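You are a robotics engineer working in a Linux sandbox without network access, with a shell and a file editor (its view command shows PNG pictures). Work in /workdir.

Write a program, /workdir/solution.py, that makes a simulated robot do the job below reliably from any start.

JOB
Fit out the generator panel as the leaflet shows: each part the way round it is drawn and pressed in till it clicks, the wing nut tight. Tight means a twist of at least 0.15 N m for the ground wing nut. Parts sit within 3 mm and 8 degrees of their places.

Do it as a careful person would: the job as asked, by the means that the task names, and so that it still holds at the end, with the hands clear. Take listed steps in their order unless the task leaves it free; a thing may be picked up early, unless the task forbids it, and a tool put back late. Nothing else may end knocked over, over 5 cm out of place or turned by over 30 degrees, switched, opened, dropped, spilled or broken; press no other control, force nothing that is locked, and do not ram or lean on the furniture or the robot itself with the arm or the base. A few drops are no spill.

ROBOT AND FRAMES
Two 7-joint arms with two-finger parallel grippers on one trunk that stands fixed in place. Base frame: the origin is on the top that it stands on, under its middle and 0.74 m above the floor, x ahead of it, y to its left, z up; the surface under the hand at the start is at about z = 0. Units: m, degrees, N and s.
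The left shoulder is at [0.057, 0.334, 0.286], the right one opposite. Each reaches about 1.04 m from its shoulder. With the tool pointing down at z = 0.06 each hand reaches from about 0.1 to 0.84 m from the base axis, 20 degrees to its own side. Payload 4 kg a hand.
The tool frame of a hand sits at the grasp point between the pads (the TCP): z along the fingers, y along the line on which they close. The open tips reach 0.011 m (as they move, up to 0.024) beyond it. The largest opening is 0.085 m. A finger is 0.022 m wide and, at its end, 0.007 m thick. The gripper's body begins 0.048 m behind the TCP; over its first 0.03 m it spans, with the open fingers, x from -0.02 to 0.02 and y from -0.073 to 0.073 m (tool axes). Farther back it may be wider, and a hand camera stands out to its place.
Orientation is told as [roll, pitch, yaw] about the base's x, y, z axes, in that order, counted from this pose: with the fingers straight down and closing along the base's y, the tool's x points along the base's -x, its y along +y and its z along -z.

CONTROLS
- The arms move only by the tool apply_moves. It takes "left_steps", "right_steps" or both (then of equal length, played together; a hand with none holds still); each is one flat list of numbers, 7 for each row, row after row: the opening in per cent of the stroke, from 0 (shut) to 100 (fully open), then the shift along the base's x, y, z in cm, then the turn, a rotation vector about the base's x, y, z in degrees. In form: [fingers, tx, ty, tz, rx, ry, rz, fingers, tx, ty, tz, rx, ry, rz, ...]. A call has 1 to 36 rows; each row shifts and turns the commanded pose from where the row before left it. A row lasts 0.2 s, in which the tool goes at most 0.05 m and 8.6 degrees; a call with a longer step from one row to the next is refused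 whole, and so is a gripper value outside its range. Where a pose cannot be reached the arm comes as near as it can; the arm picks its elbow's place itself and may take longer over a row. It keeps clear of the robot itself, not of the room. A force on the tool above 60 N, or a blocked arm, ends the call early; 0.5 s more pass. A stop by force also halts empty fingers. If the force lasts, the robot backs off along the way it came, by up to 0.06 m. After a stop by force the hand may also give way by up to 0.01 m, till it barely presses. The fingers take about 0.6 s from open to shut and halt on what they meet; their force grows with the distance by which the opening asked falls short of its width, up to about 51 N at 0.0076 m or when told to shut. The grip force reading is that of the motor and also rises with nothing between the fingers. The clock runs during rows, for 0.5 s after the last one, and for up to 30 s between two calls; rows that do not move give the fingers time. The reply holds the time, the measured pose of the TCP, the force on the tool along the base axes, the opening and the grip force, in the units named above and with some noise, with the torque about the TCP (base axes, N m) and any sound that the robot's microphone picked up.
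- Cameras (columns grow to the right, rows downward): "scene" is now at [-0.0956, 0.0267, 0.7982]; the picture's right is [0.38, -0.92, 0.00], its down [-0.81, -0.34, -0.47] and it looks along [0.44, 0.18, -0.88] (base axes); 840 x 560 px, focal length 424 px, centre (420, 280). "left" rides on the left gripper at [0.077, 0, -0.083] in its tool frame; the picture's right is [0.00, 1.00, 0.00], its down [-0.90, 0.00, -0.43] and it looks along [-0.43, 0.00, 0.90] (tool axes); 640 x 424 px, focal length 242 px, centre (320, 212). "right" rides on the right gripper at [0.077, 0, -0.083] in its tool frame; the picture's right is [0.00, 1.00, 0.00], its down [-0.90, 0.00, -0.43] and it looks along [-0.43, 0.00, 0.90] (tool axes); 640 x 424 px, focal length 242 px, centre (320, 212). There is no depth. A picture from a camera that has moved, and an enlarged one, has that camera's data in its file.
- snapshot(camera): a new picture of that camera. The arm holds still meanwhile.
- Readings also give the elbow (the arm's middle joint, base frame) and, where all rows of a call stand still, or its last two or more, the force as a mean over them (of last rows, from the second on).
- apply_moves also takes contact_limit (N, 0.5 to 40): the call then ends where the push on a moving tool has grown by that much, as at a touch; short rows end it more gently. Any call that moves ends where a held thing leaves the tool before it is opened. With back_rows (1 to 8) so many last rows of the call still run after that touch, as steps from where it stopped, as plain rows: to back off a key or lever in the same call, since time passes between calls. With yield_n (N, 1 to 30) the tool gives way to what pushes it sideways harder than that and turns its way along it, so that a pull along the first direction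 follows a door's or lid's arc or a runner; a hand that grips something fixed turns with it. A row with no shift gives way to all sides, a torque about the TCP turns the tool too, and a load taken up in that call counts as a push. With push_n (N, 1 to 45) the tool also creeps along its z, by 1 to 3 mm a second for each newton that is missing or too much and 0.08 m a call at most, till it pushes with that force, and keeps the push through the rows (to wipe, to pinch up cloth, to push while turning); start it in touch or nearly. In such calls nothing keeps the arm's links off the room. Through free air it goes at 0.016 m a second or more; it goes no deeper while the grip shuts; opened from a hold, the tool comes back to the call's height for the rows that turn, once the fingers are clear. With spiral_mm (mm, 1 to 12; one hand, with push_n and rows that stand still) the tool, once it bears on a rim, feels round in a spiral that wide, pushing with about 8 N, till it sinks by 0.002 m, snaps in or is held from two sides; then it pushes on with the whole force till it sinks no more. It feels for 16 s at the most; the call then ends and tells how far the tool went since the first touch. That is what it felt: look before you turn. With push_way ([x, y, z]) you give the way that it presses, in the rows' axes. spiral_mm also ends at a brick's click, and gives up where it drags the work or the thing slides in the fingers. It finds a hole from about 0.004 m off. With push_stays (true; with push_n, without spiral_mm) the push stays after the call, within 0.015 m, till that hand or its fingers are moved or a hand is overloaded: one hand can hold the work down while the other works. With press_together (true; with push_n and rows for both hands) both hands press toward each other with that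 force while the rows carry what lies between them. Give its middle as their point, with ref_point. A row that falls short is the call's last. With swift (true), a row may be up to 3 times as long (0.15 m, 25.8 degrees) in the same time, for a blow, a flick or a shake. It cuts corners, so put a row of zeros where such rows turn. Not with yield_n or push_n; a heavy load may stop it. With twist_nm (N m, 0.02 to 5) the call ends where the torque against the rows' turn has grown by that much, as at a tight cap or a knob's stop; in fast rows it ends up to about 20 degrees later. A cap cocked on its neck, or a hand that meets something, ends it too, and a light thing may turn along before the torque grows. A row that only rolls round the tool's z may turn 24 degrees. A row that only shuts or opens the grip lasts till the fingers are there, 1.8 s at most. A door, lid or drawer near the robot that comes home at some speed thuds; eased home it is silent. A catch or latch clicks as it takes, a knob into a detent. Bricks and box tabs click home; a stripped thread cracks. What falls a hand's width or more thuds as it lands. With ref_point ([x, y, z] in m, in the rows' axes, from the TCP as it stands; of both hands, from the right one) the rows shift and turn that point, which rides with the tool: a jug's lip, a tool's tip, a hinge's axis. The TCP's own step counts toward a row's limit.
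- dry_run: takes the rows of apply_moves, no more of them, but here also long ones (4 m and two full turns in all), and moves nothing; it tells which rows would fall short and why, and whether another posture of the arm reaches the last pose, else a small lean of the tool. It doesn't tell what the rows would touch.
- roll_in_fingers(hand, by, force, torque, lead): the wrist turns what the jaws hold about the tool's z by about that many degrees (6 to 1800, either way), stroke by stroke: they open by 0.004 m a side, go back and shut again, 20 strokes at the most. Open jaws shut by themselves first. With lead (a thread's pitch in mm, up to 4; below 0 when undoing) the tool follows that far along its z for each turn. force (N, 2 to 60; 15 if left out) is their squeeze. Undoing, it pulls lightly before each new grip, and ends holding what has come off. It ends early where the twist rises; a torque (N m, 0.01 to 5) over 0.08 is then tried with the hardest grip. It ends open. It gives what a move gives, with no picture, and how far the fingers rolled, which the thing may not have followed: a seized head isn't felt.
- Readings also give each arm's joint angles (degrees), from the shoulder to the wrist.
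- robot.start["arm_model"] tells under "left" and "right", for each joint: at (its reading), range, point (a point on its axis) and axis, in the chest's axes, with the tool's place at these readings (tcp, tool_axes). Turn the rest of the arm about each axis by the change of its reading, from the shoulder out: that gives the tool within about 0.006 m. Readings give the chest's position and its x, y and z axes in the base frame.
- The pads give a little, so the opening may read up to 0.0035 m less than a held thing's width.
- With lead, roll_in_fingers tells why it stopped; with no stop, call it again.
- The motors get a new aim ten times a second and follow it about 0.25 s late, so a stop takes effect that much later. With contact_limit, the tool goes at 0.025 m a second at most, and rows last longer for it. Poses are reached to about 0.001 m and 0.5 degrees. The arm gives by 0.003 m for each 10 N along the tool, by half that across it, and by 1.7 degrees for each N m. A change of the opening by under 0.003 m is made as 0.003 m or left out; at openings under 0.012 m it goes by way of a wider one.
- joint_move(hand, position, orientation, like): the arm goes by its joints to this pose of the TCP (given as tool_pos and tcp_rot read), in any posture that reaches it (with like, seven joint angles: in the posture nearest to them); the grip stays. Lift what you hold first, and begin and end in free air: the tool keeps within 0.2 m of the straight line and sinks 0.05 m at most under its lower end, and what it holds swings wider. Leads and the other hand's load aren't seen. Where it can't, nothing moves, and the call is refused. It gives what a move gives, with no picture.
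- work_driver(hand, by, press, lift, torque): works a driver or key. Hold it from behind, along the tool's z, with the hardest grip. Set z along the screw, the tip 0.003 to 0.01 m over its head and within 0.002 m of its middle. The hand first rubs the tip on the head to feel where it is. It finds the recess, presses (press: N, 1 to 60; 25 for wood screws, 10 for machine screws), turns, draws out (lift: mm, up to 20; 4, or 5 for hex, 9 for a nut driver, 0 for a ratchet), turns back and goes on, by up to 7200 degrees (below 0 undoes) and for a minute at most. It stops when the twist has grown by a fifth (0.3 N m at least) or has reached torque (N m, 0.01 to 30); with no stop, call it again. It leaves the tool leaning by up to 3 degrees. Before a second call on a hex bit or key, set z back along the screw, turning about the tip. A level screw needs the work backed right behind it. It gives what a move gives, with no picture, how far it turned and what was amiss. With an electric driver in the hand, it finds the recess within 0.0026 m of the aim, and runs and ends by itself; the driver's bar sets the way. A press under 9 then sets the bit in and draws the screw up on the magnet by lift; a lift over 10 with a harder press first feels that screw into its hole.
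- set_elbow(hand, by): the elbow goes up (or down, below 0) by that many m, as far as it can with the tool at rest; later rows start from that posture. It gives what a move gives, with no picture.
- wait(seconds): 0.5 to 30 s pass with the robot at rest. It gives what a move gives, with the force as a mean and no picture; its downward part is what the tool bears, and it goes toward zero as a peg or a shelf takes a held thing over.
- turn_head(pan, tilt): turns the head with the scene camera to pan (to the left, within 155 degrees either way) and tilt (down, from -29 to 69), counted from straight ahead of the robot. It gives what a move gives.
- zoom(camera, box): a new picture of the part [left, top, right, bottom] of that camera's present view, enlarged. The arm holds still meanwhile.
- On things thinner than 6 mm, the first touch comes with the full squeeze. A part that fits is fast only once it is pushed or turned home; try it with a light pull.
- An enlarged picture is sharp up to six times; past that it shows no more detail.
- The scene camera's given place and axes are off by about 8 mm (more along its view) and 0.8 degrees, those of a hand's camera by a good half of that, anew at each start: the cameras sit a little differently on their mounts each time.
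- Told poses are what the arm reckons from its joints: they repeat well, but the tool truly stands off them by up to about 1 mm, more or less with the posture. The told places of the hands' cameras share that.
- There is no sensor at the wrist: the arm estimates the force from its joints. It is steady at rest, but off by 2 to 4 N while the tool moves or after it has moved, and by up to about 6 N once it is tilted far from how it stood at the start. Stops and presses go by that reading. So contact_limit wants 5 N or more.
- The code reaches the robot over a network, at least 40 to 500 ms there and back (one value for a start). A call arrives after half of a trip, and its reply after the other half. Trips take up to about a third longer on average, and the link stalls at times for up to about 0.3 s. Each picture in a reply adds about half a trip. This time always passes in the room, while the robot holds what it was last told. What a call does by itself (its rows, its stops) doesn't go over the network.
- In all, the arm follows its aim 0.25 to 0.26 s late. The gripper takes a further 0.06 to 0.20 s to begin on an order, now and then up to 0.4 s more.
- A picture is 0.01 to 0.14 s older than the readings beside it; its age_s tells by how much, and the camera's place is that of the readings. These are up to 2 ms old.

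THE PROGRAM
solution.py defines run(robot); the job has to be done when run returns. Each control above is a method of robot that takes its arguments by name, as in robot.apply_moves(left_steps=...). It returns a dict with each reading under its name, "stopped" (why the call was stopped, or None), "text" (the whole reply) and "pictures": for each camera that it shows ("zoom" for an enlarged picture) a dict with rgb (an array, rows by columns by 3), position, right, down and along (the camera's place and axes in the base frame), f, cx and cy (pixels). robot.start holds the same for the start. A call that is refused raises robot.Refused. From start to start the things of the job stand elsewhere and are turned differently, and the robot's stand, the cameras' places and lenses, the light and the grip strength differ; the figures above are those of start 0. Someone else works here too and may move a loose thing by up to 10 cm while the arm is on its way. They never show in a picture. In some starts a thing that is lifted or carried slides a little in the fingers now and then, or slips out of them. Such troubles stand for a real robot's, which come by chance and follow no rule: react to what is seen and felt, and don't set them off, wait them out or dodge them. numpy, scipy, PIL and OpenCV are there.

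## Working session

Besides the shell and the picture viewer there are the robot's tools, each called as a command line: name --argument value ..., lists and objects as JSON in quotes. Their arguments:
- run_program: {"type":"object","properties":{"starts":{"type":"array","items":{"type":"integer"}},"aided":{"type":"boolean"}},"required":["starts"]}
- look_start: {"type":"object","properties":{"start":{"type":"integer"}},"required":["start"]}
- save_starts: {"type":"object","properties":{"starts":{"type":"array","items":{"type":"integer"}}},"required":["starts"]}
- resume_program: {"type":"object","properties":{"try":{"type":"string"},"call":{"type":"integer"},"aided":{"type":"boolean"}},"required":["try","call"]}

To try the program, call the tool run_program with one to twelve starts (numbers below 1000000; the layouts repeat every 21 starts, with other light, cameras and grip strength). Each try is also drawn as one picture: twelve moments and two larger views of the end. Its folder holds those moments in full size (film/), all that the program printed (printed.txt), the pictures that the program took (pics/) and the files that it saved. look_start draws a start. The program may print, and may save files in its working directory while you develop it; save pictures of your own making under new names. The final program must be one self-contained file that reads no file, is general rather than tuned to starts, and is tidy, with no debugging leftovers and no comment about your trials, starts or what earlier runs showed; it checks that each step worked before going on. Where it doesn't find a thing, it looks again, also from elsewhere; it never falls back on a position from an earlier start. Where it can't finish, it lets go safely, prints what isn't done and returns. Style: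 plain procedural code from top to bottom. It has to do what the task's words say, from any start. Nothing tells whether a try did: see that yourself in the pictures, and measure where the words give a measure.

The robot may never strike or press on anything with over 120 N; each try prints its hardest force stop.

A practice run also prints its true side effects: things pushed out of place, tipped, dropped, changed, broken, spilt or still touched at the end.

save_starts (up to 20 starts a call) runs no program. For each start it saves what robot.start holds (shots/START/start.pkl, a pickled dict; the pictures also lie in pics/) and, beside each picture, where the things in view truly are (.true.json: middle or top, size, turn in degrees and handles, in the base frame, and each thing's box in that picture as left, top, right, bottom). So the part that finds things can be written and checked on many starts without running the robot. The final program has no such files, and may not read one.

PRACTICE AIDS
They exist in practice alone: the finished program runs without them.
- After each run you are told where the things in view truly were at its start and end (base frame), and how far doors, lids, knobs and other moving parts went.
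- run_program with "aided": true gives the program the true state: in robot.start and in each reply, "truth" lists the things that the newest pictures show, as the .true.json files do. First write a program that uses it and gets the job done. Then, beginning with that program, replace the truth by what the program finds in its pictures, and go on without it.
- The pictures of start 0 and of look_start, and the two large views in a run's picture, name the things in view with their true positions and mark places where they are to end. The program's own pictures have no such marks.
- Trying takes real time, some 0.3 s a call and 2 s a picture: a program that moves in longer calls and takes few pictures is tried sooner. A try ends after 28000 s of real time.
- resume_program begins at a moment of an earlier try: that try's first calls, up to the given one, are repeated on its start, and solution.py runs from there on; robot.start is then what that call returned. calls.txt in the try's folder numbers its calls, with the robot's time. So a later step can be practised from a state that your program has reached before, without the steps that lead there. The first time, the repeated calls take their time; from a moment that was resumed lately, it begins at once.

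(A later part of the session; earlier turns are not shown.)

run_program --starts '[2,3,4,5,8,9,12,15,16,19,20,6]' --aided true

```text
start 2: the program ran to its end; ended at 1134 s after 465 calls; force stops 0; side effects: none; picture: runs/016_start2/film.png
truly, at the start (base frame, m): ground collar middle [0.745, 0.16, 0.005], turned 92.0 degrees; square outlet middle [0.539, -0.21, 0.017], turned 73.0 degrees; square outlet middle [0.322, -0.11, 0.017], turned -88.0 degrees; reset breaker middle [0.829, 0.041, 0.011], turned -164.0 degrees; reset breaker middle [0.843, -0.044, 0.011], turned 120.0 degrees; round outlet middle [0.724, -0.201, 0.019], turned -86.0 degrees; accessory port middle [0.628, -0.159, 0.017], turned 68.0 degrees; engine switch middle [0.19, -0.063, 0.014], turned 135.0 degrees; volt meter middle [0.542, 0.131, 0.018], turned 154.0 degrees; hour meter middle [0.169, 0.141, 0.016], turned 35.0 degrees; green pilot light middle [0.257, -0.248, 0.013], turned -81.0 degrees; orange pilot light middle [0.261, -0.149, 0.013], turned 96.0 degrees; dust cap middle [0.669, 0.11, 0.009], turned -24.0 degrees; ground wing nut middle [0.892, 0.145, 0.009], turned -8.0 degrees; generator panel leaflet middle [0.559, 0.294, 0.133], turned 0.0 degrees
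truly, at the end (base frame, m): ground collar middle [0.655, 0.032, 0.05], turned 89.0 degrees; square outlet middle [0.539, -0.21, 0.017], turned 73.0 degrees; square outlet middle [0.322, -0.11, 0.017], turned -88.0 degrees; reset breaker middle [0.829, 0.041, 0.011], turned -164.0 degrees; reset breaker middle [0.843, -0.044, 0.011], turned 120.0 degrees; round outlet middle [0.724, -0.201, 0.019], turned -86.0 degrees; accessory port middle [0.628, -0.159, 0.017], turned 68.0 degrees; engine switch middle [0.19, -0.063, 0.014], turned 135.0 degrees; volt meter middle [0.542, 0.131, 0.018], turned 154.0 degrees; hour meter middle [0.169, 0.141, 0.016], turned 35.0 degrees; green pilot light middle [0.257, -0.248, 0.013], turned -81.0 degrees; orange pilot light middle [0.261, -0.149, 0.013], turned 96.0 degrees; dust cap middle [0.669, 0.11, 0.009], turned -24.0 degrees; ground wing nut middle [0.655, 0.031, 0.063], turned -13.0 degrees; generator panel leaflet middle [0.559, 0.294, 0.133], turned 0.0 degrees

[1016.2] plan right cost 2.8 direct True pitch 0
[1021.2]    route 2
[1029.1]    swing right True [77. 36.  0. 95. -0. 49. 48.] dq 2.0
[1029.1] recognise w148 [168. 142.  16.] None
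[1029.1] recognise w149 [184. 148.  12.] None
[1029.1] recognise w151 [180. 144.  12.] None
[1029.1]    route 2
[1046.5]    swing right True [-50.   0.  -0.  80.  -0. 100.  -0.] dq 9.0
[1046.5] recognise w153 [156. 136.  12.] hour meter at [168.3 142.3  15.8] yaw 34.6 lean 0 | true hour meter d [-0.7  1.3 -0.2] yaw 35.0 tilt 0
[1046.5] search True []
[1046.5] plan right cost 2.8 direct True pitch 0
[1051.5]    route 2
[1059.5]    swing right True [77. 36.  0. 95. -0. 49. 48.] dq 2.0
[1059.5] recognise w155 [168. 142.  16.] None
[1059.5] recognise w156 [184. 148.  12.] None
[1059.5] recognise w158 [184. 148.  12.] None
[1059.5]    route 2
[1077.1]    swing right True [-50.   0.  -0.  80.  -0. 100.  -0.] dq 7.0
[1077.1] recognise w160 [156. 136.  12.] hour meter at [168.3 142.3  15.8] yaw 34.6 lean 0 | true hour meter d [-0.7  1.3 -0.2] yaw 35.0 tilt 0
[1077.1] search True []
[1077.1] plan right cost 2.8 direct True pitch 0
[1082.4]    route 2
[1090.5]    swing right True [77. 36.  0. 95. -0. 49. 48.] dq 2.0
[1090.5] recognise w162 [168. 142.  16.] None
[1090.5] recognise w163 [184. 148.  12.] None
[1090.5] recognise w165 [184. 148.  12.] None
[1090.5]    route 2
[1107.5]    swing right True [-50.   0.  -0.  80.  -0. 100.  -0.] dq 8.0
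[1107.5] recognise w167 [156. 132.  12.] hour meter at [168.3 142.3  15.8] yaw 34.6 lean 0 | true hour meter d [-0.7  1.3 -0.2] yaw 35.0 tilt 0
[1107.5] search True []
[1107.5] plan right cost 2.8 direct True pitch 0
[1112.6]    route 2
[1120.3]    swing right True [77. 36.  0. 95. -0. 49. 48.] dq 3.0
[1120.3] recognise w169 [168. 142.  16.] None
[1120.3] recognise w170 [184. 148.  12.] None
[1120.3] STEP FAILED hour meter
Not done: hour meter, volt meter, engine switch, green pilot light, orange pilot light, square outlet, square outlet, reset breaker, reset breaker, round outlet, accessory port, dust cap
[1120.3]    route 2
[1134.2]    swing right True [-50.   0.  -0.  80.  -0. 100.  -0.] dq 10.0
[1134.2] END real 1354 {'fit': 64, 'sight_plate': 3, 'find_work': 2, 'way_costs': 2, 'find_route': 7, 'ask': 3, 'swing': 8, 'look': 3, 'recognise': 156, 'search': 123, 'plan_step': 3, 'forget': 0, 'pick_up': 0, 'bring': 0, 'measure_in_hand': 0, 'aim': 0, 'press': 0, 'set_in': 0, 'sits_right': 0, 'do_step': 166, 'set_down': 0, 'twist_of': 0, 'tighten': 0}

start 3: the program ran to its end; ended at 1043 s after 624 calls; force stops 0; side effects: none; picture: runs/016_start3/film.png
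truly, at the start (base frame, m): ground collar middle [0.241, -0.192, 0.005], turned -59.0 degrees; square outlet middle [0.517, 0.469, 0.017], turned -117.0 degrees; square outlet middle [0.364, 0.475, 0.017], turned -167.0 degrees; reset breaker middle [0.392, -0.152, 0.011], turned -145.0 degrees; reset breaker middle [0.391, -0.27, 0.011], turned -92.0 degrees; round outlet middle [0.156, 0.193, 0.019], turned 168.0 degrees; accessory port middle [0.248, -0.252, 0.017], turned -82.0 degrees; engine switch middle [0.176, 0.52, 0.014], turned -152.0 degrees; volt meter middle [0.384, 0.589, 0.018], turned -9.0 degrees; hour meter middle [0.445, 0.27, 0.016], turned -175.0 degrees; green pilot light middle [0.136, 0.276, 0.013], turned -98.0 degrees; dust cap middle [0.202, -0.107, 0.009], turned 106.0 degrees; ground wing nut middle [0.428, -0.011, 0.009], turned -67.0 degrees; generator panel leaflet middle [0.607, 0.075, 0.133], turned -95.0 degrees; terminal box middle [0.67, -0.485, 0.025], turned -78.0 degrees
truly, at the end (base frame, m): square outlet middle [0.517, 0.469, 0.017], turned -117.0 degrees; square outlet middle [0.364, 0.475, 0.017], turned -167.0 degrees; reset breaker middle [0.392, -0.152, 0.011], turned -145.0 degrees; reset breaker middle [0.391, -0.27, 0.011], turned -92.0 degrees; round outlet middle [0.156, 0.193, 0.019], turned 168.0 degrees; accessory port middle [0.196, -0.182, 0.017], turned -84.0 degrees; engine switch middle [0.331, 0.31, 0.042], turned -90.0 degrees; volt meter middle [0.331, 0.245, 0.036], turned -90.0 degrees; hour meter middle [0.331, 0.17, 0.038], turned -90.0 degrees; green pilot light middle [0.331, 0.108, 0.042], turned -39.0 degrees; orange pilot light middle [0.331, 0.061, 0.042], turned 139.0 degrees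; dust cap middle [0.202, -0.107, 0.009], turned 106.0 degrees; ground wing nut middle [0.331, -0.005, 0.063], turned -68.0 degrees
plan left cost 4.6 direct True pitch 12
[ 997.9]    swing left True [-12.  40.   0.  86.   9.  63.  35.] dq 1.0
[ 997.9] recognise w114 [516. 469.  17.] None
[ 997.9] recognise w115 [511. 478.  12.] None
[ 997.9] plan left cost 5.4 direct True pitch 12
[1005.2]    swing left True [-15.  21.   0. 125.  21.  36.  75.] dq 1.0
[1005.2] recognise w117 [363. 476.  17.] square outlet at [362.7 475.9  17. ] yaw -166.8 lean 0 | true square outlet d [-1.3  0.9 -0. ] yaw -167.0 tilt 0
[1005.2] recognise w118 [511. 482.  12.] square outlet at [516.1 469.2  16.9] yaw -117.5 lean 0 | true square outlet d [-0.9  0.2 -0.1] yaw -117.0 tilt 0
[1005.2] plan left cost 4.6 direct True pitch 12
[1012.2]    swing left True [-12.  40.   0.  86.   9.  63.  35.] dq 1.0
[1012.2] recognise w120 [516. 469.  17.] None
[1012.2] recognise w121 [511. 478.  12.] None
[1012.2] plan left cost 5.4 direct True pitch 12
[1019.2]    swing left True [-15.  21.   0. 125.  21.  36.  75.] dq 1.0
[1019.2] recognise w123 [363. 476.  17.] square outlet at [362.4 475.9  16.8] yaw -166.8 lean 0 | true square outlet d [-1.6  0.9 -0.2] yaw -167.0 tilt 0
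[1019.2] recognise w124 [511. 482.  12.] square outlet at [515.7 469.3  16.8] yaw -117.5 lean 0 | true square outlet d [-1.3  0.3 -0.2] yaw -117.0 tilt 0
[1019.2] plan left cost 4.6 direct True pitch 12
[1026.3]    swing left True [-12.  40.   0.  86.   9.  63.  35.] dq 1.0
[1026.3] recognise w126 [516. 469.  17.] None
[1026.3] recognise w127 [511. 478.  12.] None
[1026.3] plan left cost 5.4 direct True pitch 12
[1033.3]    swing left True [-15.  21.   0. 125.  21.  36.  75.] dq 2.0
[1033.3] recognise w129 [362. 476.  17.] square outlet at [362.8 475.7  16.9] yaw -166.8 lean 0 | true square outlet d [-1.2  0.7 -0.1] yaw -167.0 tilt 0
[1033.3] recognise w130 [511. 482.  12.] square outlet at [516.  469.1  16.8] yaw -117.5 lean 0 | true square outlet d [-1.   0.1 -0.2] yaw -117.0 tilt 0
[1033.3] STEP FAILED square outlet
Not done: square outlet, square outlet, reset breaker, reset breaker, round outlet, accessory port, dust cap
[1033.3]    route 2
[1043.4]    swing left True [-130.    0.    0.   80.    0.  100.    0.] dq 17.0
[1043.4] END real 1285 {'fit': 44, 'sight_plate': 3, 'find_work': 2, 'way_costs': 3, 'find_route': 2, 'ask': 3, 'swing': 3, 'look': 2, 'recognise': 90, 'forget': 0, 'search': 59, 'plan_step': 4, 'pick_up': 0, 'bring': 1, 'measure_in_hand': 0, 'aim': 1, 'press': 0, 'set_in': 0, 'sits_right': 1, 'do_step': 63, 'twist_of': 0, 'tighten': 1}

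start 4: the program ran to its end; ended at 1840 s after 996 calls; force stops 0; side effects: none; picture: runs/016_start4/film.png
truly, at the start (base frame, m): ground collar middle [0.621, 0.182, 0.005], turned 98.0 degrees; square outlet middle [0.418, -0.161, 0.017], turned -73.0 degrees; square outlet middle [0.202, 0.256, 0.017], turned 93.0 degrees; reset breaker middle [0.83, 0.04, 0.011], turned 69.0 degrees; reset breaker middle [0.751, 0.133, 0.011], turned -137.0 degrees; round outlet middle [0.516, -0.185, 0.019], turned 100.0 degrees; accessory port middle [0.704, -0.159, 0.017], turned 170.0 degrees; engine switch middle [0.19, -0.075, 0.014], turned -80.0 degrees; volt meter middle [0.064, 0.104, 0.018], turned -137.0 degrees; hour meter middle [0.302, -0.148, 0.016], turned -62.0 degrees; green pilot light middle [0.198, 0.129, 0.013], turned -14.0 degrees; orange pilot light middle [0.277, 0.15, 0.013], turned 96.0 degrees; dust cap middle [0.617, 0.128, 0.009], turned -126.0 degrees; ground wing nut middle [0.763, -0.034, 0.009], turned 48.0 degrees; generator panel leaflet middle [0.535, 0.318, 0.133], turned -3.0 degrees
truly, at the end (base frame, m): ground collar middle [0.655, 0.031, 0.05], turned 95.0 degrees; square outlet middle [0.345, -0.041, 0.037], turned 0.0 degrees; square outlet middle [0.202, 0.256, 0.017], turned 93.0 degrees; reset breaker middle [0.83, 0.04, 0.011], turned 69.0 degrees; reset breaker middle [0.751, 0.133, 0.011], turned -137.0 degrees; round outlet middle [0.516, -0.185, 0.019], turned 100.0 degrees; accessory port middle [0.704, -0.159, 0.017], turned 170.0 degrees; engine switch middle [0.34, 0.031, 0.042], turned 0.0 degrees; volt meter middle [0.405, 0.031, 0.036], turned 0.0 degrees; hour meter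 middle [0.48, 0.031, 0.038], turned 0.0 degrees; green pilot light middle [0.542, 0.031, 0.042], turned -78.0 degrees; orange pilot light middle [0.589, 0.031, 0.042], turned 66.0 degrees; dust cap middle [0.617, 0.128, 0.009], turned -126.0 degrees; ground wing nut middle [0.655, 0.031, 0.063], turned -164.0 degrees; generator panel leaflet middle [0.535, 0.318, 0.133], turned -3.0 degrees
quare outlet d [ 0.4 -0.9 -0.6] yaw 93.0 tilt 0
[1714.7] search True []
[1714.7] plan right cost 3.2 direct True pitch 0
[1718.2]    route 3
[1728.4]    swing right True [76. 49. -0. 66.  0. 64. 17.] dq 0.0
[1728.4] recognise w172 [202. 255.  16.] None
[1728.4] recognise w173 [217. 260.  12.] None
[1728.4] recognise w175 [217. 256.  12.] None
[1728.4]    route 3
[1746.1]    swing right True [-60.   0.  -0.  80.  -0. 100.  -0.] dq 6.0
[1746.1] recognise w177 [205. 260.  12.] square outlet at [202.4 255.1  16.4] yaw 93.5 lean 0 | true square outlet d [ 0.4 -0.9 -0.6] yaw 93.0 tilt 0
[1746.1] search True []
[1746.1] plan right cost 3.2 direct True pitch 0
[1749.6]    route 3
[1760.2]    swing right True [76. 49. -0. 66.  0. 64. 17.] dq 0.0
[1760.2] recognise w179 [202. 255.  16.] None
[1760.2] recognise w180 [217. 256.  12.] None
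[1760.2] recognise w182 [217. 260.  12.] None
[1760.2]    route 3
[1777.8]    swing right True [-60.   0.  -0.  80.  -0. 100.  -0.] dq 13.0
[1777.8] recognise w184 [205. 260.  12.] square outlet at [202.4 255.1  16.4] yaw 93.4 lean 0 | true square outlet d [ 0.4 -0.9 -0.6] yaw 93.0 tilt 0
[1777.8] search True []
[1777.8] plan right cost 3.1 direct True pitch 0
[1781.3]    route 3
[1792.8]    swing right True [76. 49. -0. 66.  0. 64. 17.] dq 1.0
[1792.8] recognise w186 [202. 255.  16.] None
[1792.8] recognise w187 [217. 256.  12.] None
[1792.8] recognise w189 [217. 256.  12.] None
[1792.8]    route 3
[1810.6]    swing right True [-60.   0.  -0.  80.  -0. 100.  -0.] dq 9.0
[1810.6] recognise w191 [205. 260.  12.] square outlet at [202.4 255.1  16.4] yaw 93.4 lean 0 | true square outlet d [ 0.4 -0.9 -0.6] yaw 93.0 tilt 0
[1810.6] search True []
[1810.6] plan right cost 3.2 direct True pitch 0
[1814.0]    route 3
[1824.4]    swing right True [76. 49. -0. 66.  0. 64. 17.] dq 1.0
[1824.4] recognise w193 [202. 255.  16.] None
[1824.4] recognise w194 [221. 260.  12.] None
[1824.4] STEP FAILED square outlet
Not done: square outlet, reset breaker, reset breaker, round outlet, accessory port, dust cap
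[1824.4]    route 3
[1839.6]    swing right True [-60.   0.  -0.  80.  -0. 100.  -0.] dq 9.0
[1839.6] END real 1979 {'fit': 65, 'sight_plate': 3, 'find_work': 2, 'way_costs': 4, 'find_route': 12, 'ask': 4, 'swing': 13, 'look': 3, 'recognise': 120, 'search': 97, 'plan_step': 6, 'forget': 0, 'pick_up': 0, 'bring': 1, 'measure_in_hand': 1, 'aim': 1, 'press': 0, 'set_in': 0, 'sits_right': 1, 'do_step': 141, 'set_down': 0, 'twist_of': 1, 'tighten': 1}

start 5: the program ran to its end; ended at 942 s after 544 calls; force stops 0; side effects: none; picture: runs/016_start5/film.png
truly, at the start (base frame, m): ground collar middle [0.031, 0.115, 0.005], turned -35.0 degrees; square outlet middle [0.573, 0.265, 0.017], turned 176.0 degrees; square outlet middle [0.711, 0.348, 0.017], turned -138.0 degrees; reset breaker middle [0.299, -0.019, 0.011], turned -127.0 degrees; reset breaker middle [0.142, 0.173, 0.011], turned 100.0 degrees; round outlet middle [0.326, -0.161, 0.019], turned 134.0 degrees; accessory port middle [0.198, -0.035, 0.017], turned -99.0 degrees; engine switch middle [0.564, 0.39, 0.014], turned 45.0 degrees; volt meter middle [0.238, 0.513, 0.018], turned 65.0 degrees; hour meter middle [0.18, 0.392, 0.016], turned -144.0 degrees; green pilot light middle [0.667, 0.531, 0.013], turned 158.0 degrees; orange pilot light middle [0.468, 0.463, 0.013], turned 12.0 degrees; dust cap middle [0.066, 0.072, 0.009], turned 50.0 degrees; ground wing nut middle [0.102, -0.046, 0.009], turned -12.0 degrees; generator panel leaflet middle [0.598, 0.048, 0.133], turned -143.0 degrees
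truly, at the end (base frame, m): ground collar middle [0.266, 0.08, 0.05], turned -79.0 degrees; square outlet middle [0.388, 0.305, 0.037], turned -135.0 degrees; square outlet middle [0.434, 0.351, 0.037], turned -135.0 degrees; reset breaker middle [0.349, 0.266, 0.042], turned 45.0 degrees; reset breaker middle [0.262, 0.178, 0.042], turned 46.0 degrees; round outlet middle [0.305, 0.222, 0.035], turned 109.0 degrees; accessory port middle [0.22, 0.137, 0.037], turned -84.0 degrees; engine switch middle [0.489, 0.303, 0.042], turned -135.0 degrees; volt meter middle [0.443, 0.257, 0.036], turned -135.0 degrees; hour meter middle [0.39, 0.204, 0.038], turned -135.0 degrees; green pilot light middle [0.346, 0.161, 0.042], turned 113.0 degrees; orange pilot light middle [0.313, 0.127, 0.042], turned -33.0 degrees; dust cap middle [0.22, 0.137, 0.054], turned 64.0 degrees; ground wing nut middle [0.266, 0.081, 0.063], turned 125.0 degrees
t [198.2 -34.1  16.5] yaw -0.0 lean 0 | true accessory port d [ 0.2  0.9 -0.5] yaw -99.0 tilt 0
[ 892.8] recognise w107 [254.  13.  12.] None
[ 892.8] plan right cost 2.3 direct True pitch 0
[ 901.3] pick_up True F [0.4 0.  0.8] gap 30.4 width 30.9
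[ 903.5]    swing right True [ 71.  35.   0.  91.  -0.  54. -26.] dq 1.0
[ 903.5] in hand w108 True [-0.4  0.4  0.5] [ 0.1 -0.2  0. ] accessory port at [219.7 137.1 106.6] yaw 15.0 lean 0 | true accessory port d [0.7 1.1 0.6] yaw -84.0 tilt 1
[ 903.5] aim [-0.4  0.3 -0.1] [ 0. -0. -0.]
[ 909.1]    press 8 {} z 72.6 [220.3 137.1] F [0.2 0.3 1.9] gap 30.4 
[ 909.9] set_in True [-0.3  0.1  7.4] [ 0.1 -0.1  0.4]
[ 911.9]    ! apply_moves None snap
[ 911.9]    press 20 {} z 66.9 [220.9 137.4] F [-0.5 -4.6 18.8] gap 30.4 snap
[ 915.6] sits_right w109 True accessory port at [219.9 137.2  36.4] yaw 15.1 lean 0 | true accessory port d [-0.1  0.2 -0.6] yaw -84.0 tilt 0
[ 915.6] STEP DONE accessory port
[ 915.6] === STEP ('dust cap', (148, -36, 11)) call 523
[ 915.6] plan right cost 3.8 direct True pitch 12
[ 918.5]    swing right True [ 85.  35.   0. 101.  -6.  56. -21.] dq 1.0
[ 918.5] recognise w111 [66. 73.  9.] dust cap at [65.7 72.1  8.6] yaw -0.0 lean 0 | true dust cap d [-0.3  0.1 -0.4] yaw 50.0 tilt 0
[ 918.5] plan right cost 3.7 direct True pitch 12
[ 926.0] pick_up True F [-0.4  1.   1.5] gap 25.2 width 26.9
[ 928.0]    swing right True [71. 42.  0. 76.  1. 74.  3.] dq 2.0
[ 928.0] in hand w112 True [ 0.2  0.1 -1.8] [-0.9  0.5  0.1] dust cap at [220.6 137.6 122.4] yaw 15.3 lean 1 | true dust cap d [ 0.6  0.6 -0.6] yaw 65.0 tilt 0
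[ 928.0] aim [-0.  0.  0.] [0. 0. 0.]
[ 932.7]    press 8 {} z 82.1 [220.3 136. ] F [-0.4  0.9  4.4] gap 26.4 
[ 933.5] set_in True [ 0.2 -0.1  0.4] [0.1 0.2 0.1]
[ 935.5]    ! apply_moves None snap
[ 935.5]    press 20 {} z 80.6 [219.7 136.1] F [-2.  -4.2 20. ] gap 26.4 snap
[ 939.2] sits_right w113 True dust cap at [220.3 137.1  54. ] yaw 15.1 lean 0 | true dust cap d [0.3 0.1 0. ] yaw 64.0 tilt 0
[ 939.2] STEP DONE dust cap
All parts are fitted.
[ 942.4]    swing right True [ 20.   0.  -0.  80.  -0. 100.  -0.] dq 3.0
[ 942.4] END real 1134 {'fit': 24, 'sight_plate': 3, 'find_work': 2, 'way_costs': 24, 'find_route': 5, 'ask': 2, 'swing': 6, 'look': 2, 'recognise': 48, 'search': 46, 'plan_step': 30, 'forget': 0, 'pick_up': 0, 'bring': 3, 'measure_in_hand': 1, 'aim': 2, 'press': 0, 'set_in': 0, 'sits_right': 1, 'do_step': 61, 'set_down': 2, 'twist_of': 0, 'tighten': 0, 'push_along': 0}

start 8: the program ran to its end; ended at 1256 s after 791 calls; force stops 0; side effects: none; picture: runs/016_start8/film.png
truly, at the start (base frame, m): ground collar middle [0.415, -0.053, 0.005], turned 110.0 degrees; square outlet middle [0.119, 0.251, 0.017], turned 17.0 degrees; square outlet middle [0.444, 0.205, 0.017], turned 65.0 degrees; reset breaker middle [0.12, 0.088, 0.011], turned 170.0 degrees; reset breaker middle [0.02, 0.145, 0.011], turned 56.0 degrees; round outlet middle [0.539, -0.161, 0.019], turned -9.0 degrees; accessory port middle [0.24, -0.3, 0.017], turned -22.0 degrees; engine switch middle [0.251, 0.472, 0.014], turned -116.0 degrees; volt meter middle [0.435, 0.625, 0.018], turned 113.0 degrees; hour meter middle [0.305, 0.615, 0.016], turned -66.0 degrees; orange pilot light middle [0.195, 0.442, 0.013], turned -109.0 degrees; dust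 cap middle [0.456, -0.093, 0.009], turned 2.0 degrees; ground wing nut middle [0.429, 0.135, 0.009], turned -169.0 degrees; generator panel leaflet middle [0.608, 0.247, 0.133], turned -97.0 degrees
truly, at the end (base frame, m): ground collar middle [0.331, 0.044, 0.05], turned 110.0 degrees; square outlet middle [0.259, 0.29, 0.037], turned -90.0 degrees; square outlet middle [0.259, 0.355, 0.037], turned -90.0 degrees; reset breaker middle [0.259, 0.235, 0.042], turned 90.0 degrees; reset breaker middle [0.259, 0.111, 0.042], turned -90.0 degrees; round outlet middle [0.259, 0.173, 0.035], turned 27.0 degrees; accessory port middle [0.259, 0.052, 0.037], turned -18.0 degrees; engine switch middle [0.331, 0.36, 0.042], turned -90.0 degrees; volt meter middle [0.331, 0.295, 0.036], turned -90.0 degrees; hour meter middle [0.331, 0.22, 0.038], turned -90.0 degrees; green pilot light middle [0.331, 0.158, 0.042], turned -94.0 degrees; orange pilot light middle [0.331, 0.111, 0.042], turned 131.0 degrees; dust cap middle [0.259, 0.052, 0.054], turned -10.0 degrees; ground wing nut middle [0.331, 0.045, 0.063], turned -74.0 degrees
2] F [-2.9  3.  18.2] gap 15.1 
[1199.0]    press 32 {} z 79.1 [260.5  51.2] F [-4.5  5.6 32.9] gap 15.6 
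[1201.8]    ! apply_moves None snap
[1201.8]    press 45 {} z 77.3 [260.9  51. ] F [-4.7  6.5 44.4] gap 13.7 snap
[1203.2]    ! apply_moves stopped in row 1 (left hand): the held thing left the tool; the commanded pose is now the measured one None
[1204.6] fingertips 0 snap
[1204.6] STEP DONE accessory port
[1204.6] === STEP ('dust cap', (148, -36, 11)) call 756
[1204.6] plan left cost 2.5 direct True pitch 0
[1209.1]    swing left True [47. 47. -0. 73.  0. 60. 13.] dq 1.0
[1209.1] recognise w094 [458. -93.   9.] dust cap at [458.3 -93.9   9.1] yaw -0.0 lean 0 | true dust cap d [ 2.3 -0.9  0.1] yaw 2.0 tilt 0
[1209.1] plan left cost 2.0 direct True pitch 0
[1217.2] pick_up True F [-0.3 -0.1 -1.1] gap 26.0 width 26.9
[1220.1]    swing left True [ 54.  18.   0. 119.  -0.  43.  36.] dq 1.0
[1220.1] in hand w095 True [-1.   3.5 -3.9] [ 6.4  3.7 -0.2] dust cap at [260.5  54.7 119.8] yaw -29.9 lean 7 | true dust cap d [ 1.5  1.7 -4.2] yaw -28.0 tilt 0
[1220.1] aim [ 0. -0.  0.] [ 0.  0. -0.]
[1224.7]    press 8 {} z 85.2 [259.2  52. ] F [-2.3  1.8  8. ] gap 26.8 
[1225.4] set_in True [-0.2  0.3  2.9] [ 0.  -0.1  0.2]
[1227.4]    press 20 {} z 85.1 [259.7  51.8] F [-3.4  4.4 19.8] gap 26.8 
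[1229.4]    press 32 {} z 81.8 [260.   54.2] F [-3.8 11.  31.7] gap 26.8 
[1231.4]    press 45 {} z 77.9 [260.   53.6] F [-6.  11.7 45.2] gap 26.8 
[1235.0] sits_right w096 True dust cap at [260.1  51.5  54. ] yaw -30.0 lean 0 | true dust cap d [ 1.1 -0.5 -5. ] yaw -26.0 tilt 22
[1239.6]    ! apply_moves stopped in row 8 (left hand): the force on the tool changed by as much as was asked; the commanded pose now lies on the row's line None
[1241.6]    press 20 {} z 90.7 [261.2  43.1] F [-3.6  2.  20.3] gap 11.2 
[1244.1]    ! apply_moves None snap
[1244.1]    press 32 {} z 89.4 [260.7  43.3] F [-5.6  4.2 32.2] gap 11.5 snap
[1246.3] fingertips 0 snap
[1246.3] STEP DONE dust cap
All parts are fitted.
[1246.3]    route 2
[1256.4]    swing left True [-140.    0.    0.   80.    0.  100.    0.] dq 28.0
[1256.4] END real 1412 {'fit': 21, 'sight_plate': 3, 'find_work': 2, 'way_costs': 13, 'find_route': 7, 'ask': 2, 'swing': 8, 'look': 2, 'recognise': 44, 'forget': 0, 'search': 46, 'plan_step': 15, 'pick_up': 0, 'bring': 3, 'measure_in_hand': 1, 'aim': 2, 'press': 0, 'set_in': 0, 'sits_right': 1, 'do_step': 40, 'twist_of': 0, 'tighten': 1, 'set_down': 1, 'press_with_fingertips': 0}

start 9: the program ran to its end; ended at 496 s after 237 calls; force stops 0; side effects: none; picture: runs/016_start9/film.png
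truly, at the start (base frame, m): ground collar middle [0.373, 0.17, 0.005], turned -23.0 degrees; square outlet middle [0.858, 0.088, 0.017], turned 76.0 degrees; square outlet middle [0.697, -0.061, 0.017], turned 118.0 degrees; reset breaker middle [0.179, 0.13, 0.011], turned -6.0 degrees; reset breaker middle [-0.049, 0.09, 0.011], turned -23.0 degrees; round outlet middle [0.227, -0.217, 0.019], turned 23.0 degrees; accessory port middle [0.438, 0.216, 0.017], turned 72.0 degrees; engine switch middle [0.765, 0.008, 0.014], turned 151.0 degrees; volt meter middle [0.924, -0.025, 0.018], turned 150.0 degrees; hour meter middle [0.737, 0.177, 0.016], turned -37.0 degrees; green pilot light middle [0.75, -0.182, 0.013], turned -47.0 degrees; orange pilot light middle [0.801, -0.089, 0.013], turned -9.0 degrees; dust cap middle [0.059, -0.127, 0.009], turned 57.0 degrees; ground wing nut middle [0.099, 0.048, 0.009], turned -86.0 degrees; generator panel leaflet middle [0.494, -0.287, 0.133], turned 179.0 degrees
truly, at the end (base frame, m): ground collar middle [0.245, -0.032, 0.05], turned -22.0 degrees; square outlet middle [0.858, 0.088, 0.017], turned 76.0 degrees; square outlet middle [0.697, -0.061, 0.017], turned 118.0 degrees; reset breaker middle [0.179, 0.13, 0.011], turned -6.0 degrees; reset breaker middle [-0.049, 0.09, 0.011], turned -23.0 degrees; round outlet middle [0.227, -0.217, 0.019], turned 23.0 degrees; accessory port middle [0.438, 0.216, 0.017], turned 72.0 degrees; engine switch middle [0.765, 0.008, 0.014], turned 151.0 degrees; volt meter middle [0.924, -0.025, 0.018], turned 150.0 degrees; hour meter middle [0.737, 0.177, 0.016], turned -37.0 degrees; green pilot light middle [0.75, -0.182, 0.013], turned -47.0 degrees; orange pilot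 light middle [0.801, -0.089, 0.013], turned -9.0 degrees; dust cap middle [0.059, -0.127, 0.009], turned 57.0 degrees; ground wing nut middle [0.245, -0.031, 0.065], turned 129.0 degrees; generator panel leaflet middle [0.494, -0.287, 0.133], turned 179.0 degrees
04
[ 402.2]    twist 0.210
[ 402.2] tighten True
[ 404.6] sits_right w049 True ground wing nut at [246.5 -30.6  62.4] yaw -73.9 lean 0 | true ground wing nut d [ 1.5  0.4 -2.6] yaw 129.0 tilt 0
[ 404.6] STEP DONE ground wing nut
[ 404.6] === STEP ('hour meter', (-20, 36, 0)) call 197
[ 413.4]    swing right True [ 10.   0.  -0.  80.  -0. 100.  -0.] dq 10.0
[ 413.4] recognise w051 [720. 189.  12.] None
[ 420.5]    swing right True [ 78.  10.   0. 120.  -0.  50.  57.] dq 4.0
[ 424.6]    swing right True [ 22.  13.   0. 116.  -0.  51.  23.] dq 0.0
[ 426.8]    swing right True [ 29.   4.   0. 127.  -0.  49.  17.] dq 3.0
[ 430.4]    swing right True [ 21.  24.   0. 100.  -0.  57. -21.] dq 2.0
[ 435.1]    swing right True [90. 24.  0. 98. -0. 57.  0.] dq 2.0
[ 440.2]    swing right True [ 10.   0.  -0.  80.  -0. 100.  -0.] dq 7.0
[ 440.2]    route 2
[ 445.8]    swing left True [ 33.  24. -28. 113.   1.  29.  32.] dq 1.0
[ 445.8]    route 2
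[ 452.8]    swing left True [-60.   0.   0.  80.   0. 100.   0.] dq 7.0
[ 455.9]    swing right True [ 23.  19.   0. 106.  -0.  54. -23.] dq 0.0
[ 458.8]    swing right True [ 17.  35.   0.  80.  -0.  65. -17.] dq 1.0
[ 462.2]    swing right True [ 10.   0.  -0.  80.  -0. 100.  -0.] dq 1.0
[ 462.2]    route 2
[ 468.3]    swing left True [ 46.  30. -23. 102.   6.  32.  21.] dq 1.0
[ 471.8]    swing left True [29. 46. -0. 67. -7. 48. 21.] dq 1.0
[ 471.8] recognise w062 [748. 165.  12.] None
[ 471.8]    route 2
[ 480.6]    swing left True [-60.   0.   0.  80.   0. 100.   0.] dq 4.0
[ 484.0]    swing right True [ 30.   9.   0. 121.  -0.  50. -30.] dq 2.0
[ 487.3]    swing right True [ 59.  35.  -0.  88.   8.  37. -19.] dq 0.0
[ 487.3] recognise w065 [708. 185.  12.] None
[ 492.7]    swing right True [ 19.  28.   0.  92.  -0.  60. -19.] dq 0.0
[ 492.7] search False ['hour meter']
[ 492.7] plan None
[ 492.7] STEP FAILED hour meter
Not done: hour meter, volt meter, engine switch, green pilot light, orange pilot light, square outlet, square outlet, reset breaker, reset breaker, round outlet, accessory port, dust cap
[ 495.9]    swing right True [ 10.   0.  -0.  80.  -0. 100.  -0.] dq 0.0
[ 495.9] END real 654 {'fit': 14, 'sight_plate': 3, 'find_work': 2, 'way_costs': 3, 'find_route': 2, 'ask': 1, 'swing': 3, 'look': 1, 'recognise': 40, 'search': 64, 'plan_step': 2, 'forget': 0, 'pick_up': 0, 'bring': 1, 'measure_in_hand': 0, 'aim': 0, 'press': 0, 'set_in': 0, 'sits_right': 0, 'do_step': 22, 'set_down': 1, 'twist_of': 0, 'tighten': 0}

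start 12: the program ran to its end; ended at 146 s after 48 calls; force stops 0; side effects: none; picture: runs/016_start12/film.png
truly, at the start (base frame, m): ground collar middle [0.414, 0.223, 0.005], turned 153.0 degrees; square outlet middle [0.108, 0.186, 0.017], turned 107.0 degrees; square outlet middle [0.315, 0.54, 0.017], turned 35.0 degrees; reset breaker middle [0.178, 0.141, 0.011], turned 153.0 degrees; reset breaker middle [0.554, -0.103, 0.011], turned -32.0 degrees; round outlet middle [0.296, -0.228, 0.019], turned -116.0 degrees; accessory port middle [0.226, -0.178, 0.017], turned 155.0 degrees; engine switch middle [0.438, 0.39, 0.014], turned -74.0 degrees; volt meter middle [0.176, 0.612, 0.018], turned -114.0 degrees; hour meter middle [0.47, 0.328, 0.016], turned 105.0 degrees; green pilot light middle [0.493, 0.407, 0.013], turned -6.0 degrees; orange pilot light middle [0.547, 0.548, 0.013], turned 118.0 degrees; dust cap middle [0.475, 0.025, 0.009], turned 32.0 degrees; ground wing nut middle [0.198, -0.041, 0.009], turned 57.0 degrees; generator panel leaflet middle [0.623, 0.236, 0.133], turned -90.0 degrees
truly, at the end (base frame, m): ground collar middle [0.414, 0.223, 0.005], turned 153.0 degrees; square outlet middle [0.108, 0.186, 0.017], turned 107.0 degrees; square outlet middle [0.315, 0.54, 0.017], turned 35.0 degrees; reset breaker middle [0.178, 0.141, 0.011], turned 153.0 degrees; reset breaker middle [0.554, -0.103, 0.011], turned -32.0 degrees; round outlet middle [0.296, -0.228, 0.019], turned -116.0 degrees; accessory port middle [0.226, -0.178, 0.017], turned 155.0 degrees; engine switch middle [0.438, 0.39, 0.014], turned -74.0 degrees; volt meter middle [0.176, 0.612, 0.018], turned -114.0 degrees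; hour meter middle [0.47, 0.328, 0.016], turned 105.0 degrees; green pilot light middle [0.493, 0.407, 0.013], turned -6.0 degrees; orange pilot light middle [0.547, 0.548, 0.013], turned 118.0 degrees; dust cap middle [0.475, 0.025, 0.009], turned 32.0 degrees; ground wing nut middle [0.198, -0.041, 0.009], turned 57.0 degrees
51. 547.  12.] orange pilot light at [547.3 548.6  12.5] yaw 0.0 lean 0 | true orange pilot light d [ 0.3  0.6 -0.5] yaw 118.0 tilt 0
[  70.8] recognise w017 [471.  19.  12.] dust cap at [472.4  25.6   9.1] yaw -0.0 lean 0 | true dust cap d [-2.6  0.6  0.1] yaw 32.0 tilt 0
[  70.8] recognise w018 [487. 403.  12.] green pilot light at [492.4 406.7  12.5] yaw -0.0 lean 0 | true green pilot light d [-0.6 -0.3 -0.5] yaw -6.0 tilt 0
[  70.8] recognise w019 [459. 351.  12.] hour meter at [469.3 328.4  15.7] yaw 104.6 lean 0 | true hour meter d [-0.7  0.4 -0.3] yaw 105.0 tilt 0
[  70.8] recognise w020 [327. 519.  12.] square outlet at [315.8 541.7  16.5] yaw 34.9 lean 0 | true square outlet d [ 0.8  1.7 -0.5] yaw 35.0 tilt 0
[  70.8] recognise w021 [195. -41.  12.] ground wing nut at [197.7 -41.3   8.5] yaw 57.4 lean 0 | true ground wing nut d [-0.3 -0.3 -0.5] yaw 57.0 tilt 0
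[  70.8] recognise w022 [415. 223.  12.] ground collar at [413.2 223.    4.7] yaw 0.0 lean 0 | true ground collar d [-0.8 -0.  -0.3] yaw 153.0 tilt 0
[  70.8]    route 2
[ 112.7]    swing right True [78. 27.  0. 94. -0. 59. 12.] dq 2.0
[ 116.3]    swing right True [ 43.  50. -15.  60.  -1.  55.  39.] dq 1.0
[ 116.3] recognise w025 [447. 367.  12.] engine switch at [437.8 389.   13.2] yaw -74.4 lean 80 | true engine switch d [-0.2 -1.  -0.8] yaw -74.0 tilt 79
[ 122.1]    swing right True [ 64.  51. -14.  42.  -7.  78.  63.] dq 1.0
[ 122.1] recognise w027 [187. 591.  12.] volt meter at [175.9 610.7  17. ] yaw -114.2 lean 0 | true volt meter d [-0.1 -1.3 -1. ] yaw -114.0 tilt 0
[ 122.1] search True []
[ 122.1] === STEP ('ground collar', (153.8, 36, 3)) call 42
[ 122.1] plan right cost 3.9 direct True pitch 0
[ 134.3]    swing right True [ 57.  58.  -0.  50.   0.  71. -57.] dq 1.0
[ 134.3] recognise w029 [413. 223.   5.] ground collar at [414.2 222.4   4.9] yaw 109.2 lean 180 | true ground collar d [ 0.2 -0.6 -0.1] yaw 153.0 tilt 0
[ 134.3] plan None
[ 134.3] STEP FAILED ground collar
Not done: ground collar, ground wing nut, hour meter, volt meter, engine switch, green pilot light, orange pilot light, square outlet, square outlet, reset breaker, reset breaker, round outlet, accessory port, dust cap
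[ 134.3]    route 2
[ 146.1]    swing right True [-20.   0.  -0.  80.  -0. 100.  -0.] dq 4.0
[ 146.1] END real 327 {'fit': 11, 'sight_plate': 3, 'find_work': 2, 'way_costs': 5, 'find_route': 1, 'ask': 0, 'swing': 1, 'look': 1, 'recognise': 32, 'forget': 0, 'search': 38, 'plan_step': 5, 'do_step': 6}

start 15: the program ran to its end; ended at 1206 s after 674 calls; force stops 0; side effects: none; picture: runs/016_start15/film.png
truly, at the start (base frame, m): ground collar middle [0.108, 0.078, 0.005], turned 19.0 degrees; square outlet middle [0.539, 0.524, 0.017], turned -174.0 degrees; square outlet middle [0.438, 0.466, 0.017], turned 152.0 degrees; reset breaker middle [0.141, 0.331, 0.011], turned 120.0 degrees; reset breaker middle [0.105, -0.078, 0.011], turned 174.0 degrees; round outlet middle [0.138, 0.16, 0.019], turned -62.0 degrees; accessory port middle [0.194, -0.08, 0.017], turned 135.0 degrees; engine switch middle [0.324, 0.582, 0.014], turned 106.0 degrees; volt meter middle [0.418, 0.374, 0.018], turned -140.0 degrees; hour meter middle [0.354, 0.645, 0.016], turned -121.0 degrees; green pilot light middle [0.26, 0.59, 0.013], turned 154.0 degrees; dust cap middle [0.414, 0.031, 0.009], turned 23.0 degrees; ground wing nut middle [0.286, -0.006, 0.009], turned -116.0 degrees; generator panel leaflet middle [0.591, 0.216, 0.133], turned -93.0 degrees
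truly, at the end (base frame, m): ground collar middle [0.33, 0.146, 0.05], turned -12.0 degrees; square outlet middle [0.539, 0.524, 0.017], turned -174.0 degrees; square outlet middle [0.438, 0.466, 0.017], turned 152.0 degrees; reset breaker middle [0.141, 0.331, 0.011], turned 120.0 degrees; reset breaker middle [0.105, -0.078, 0.011], turned 174.0 degrees; round outlet middle [0.138, 0.16, 0.019], turned -62.0 degrees; accessory port middle [0.194, -0.08, 0.017], turned 135.0 degrees; engine switch middle [0.331, 0.46, 0.042], turned -90.0 degrees; volt meter middle [0.331, 0.395, 0.036], turned -90.0 degrees; hour meter middle [0.331, 0.32, 0.038], turned -90.0 degrees; green pilot light middle [0.331, 0.258, 0.042], turned 64.0 degrees; orange pilot light middle [0.331, 0.211, 0.042], turned 77.0 degrees; dust cap middle [0.414, 0.031, 0.009], turned 23.0 degrees; ground wing nut middle [0.331, 0.145, 0.063], turned -81.0 degrees
[1136.1] recognise w157 [539. 526.  17.] None
[1136.1] recognise w158 [531. 536.  12.] None
[1136.1] plan left cost 4.6 direct True pitch 12
[1140.6]    route 2
[1144.1]    swing left True [-14.  32.   0. 103.  10.  54.  36.] dq 0.0
[1144.1] recognise w160 [438. 467.  17.] None
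[1144.1] recognise w161 [547. 536.  12.] square outlet at [539.5 524.4  16.9] yaw -173.7 lean 0 | true square outlet d [ 0.5  0.4 -0.1] yaw -174.0 tilt 0
[1144.1] recognise w162 [439. 480.  12.] None
[1144.1] plan left cost 4.4 direct True pitch 12
[1150.5]    route 2
[1154.0]    swing left True [-20.  46.   0.  73.   3.  72.  13.] dq 1.0
[1154.0] recognise w164 [540. 524.  17.] None
[1154.0] recognise w165 [531. 536.  12.] None
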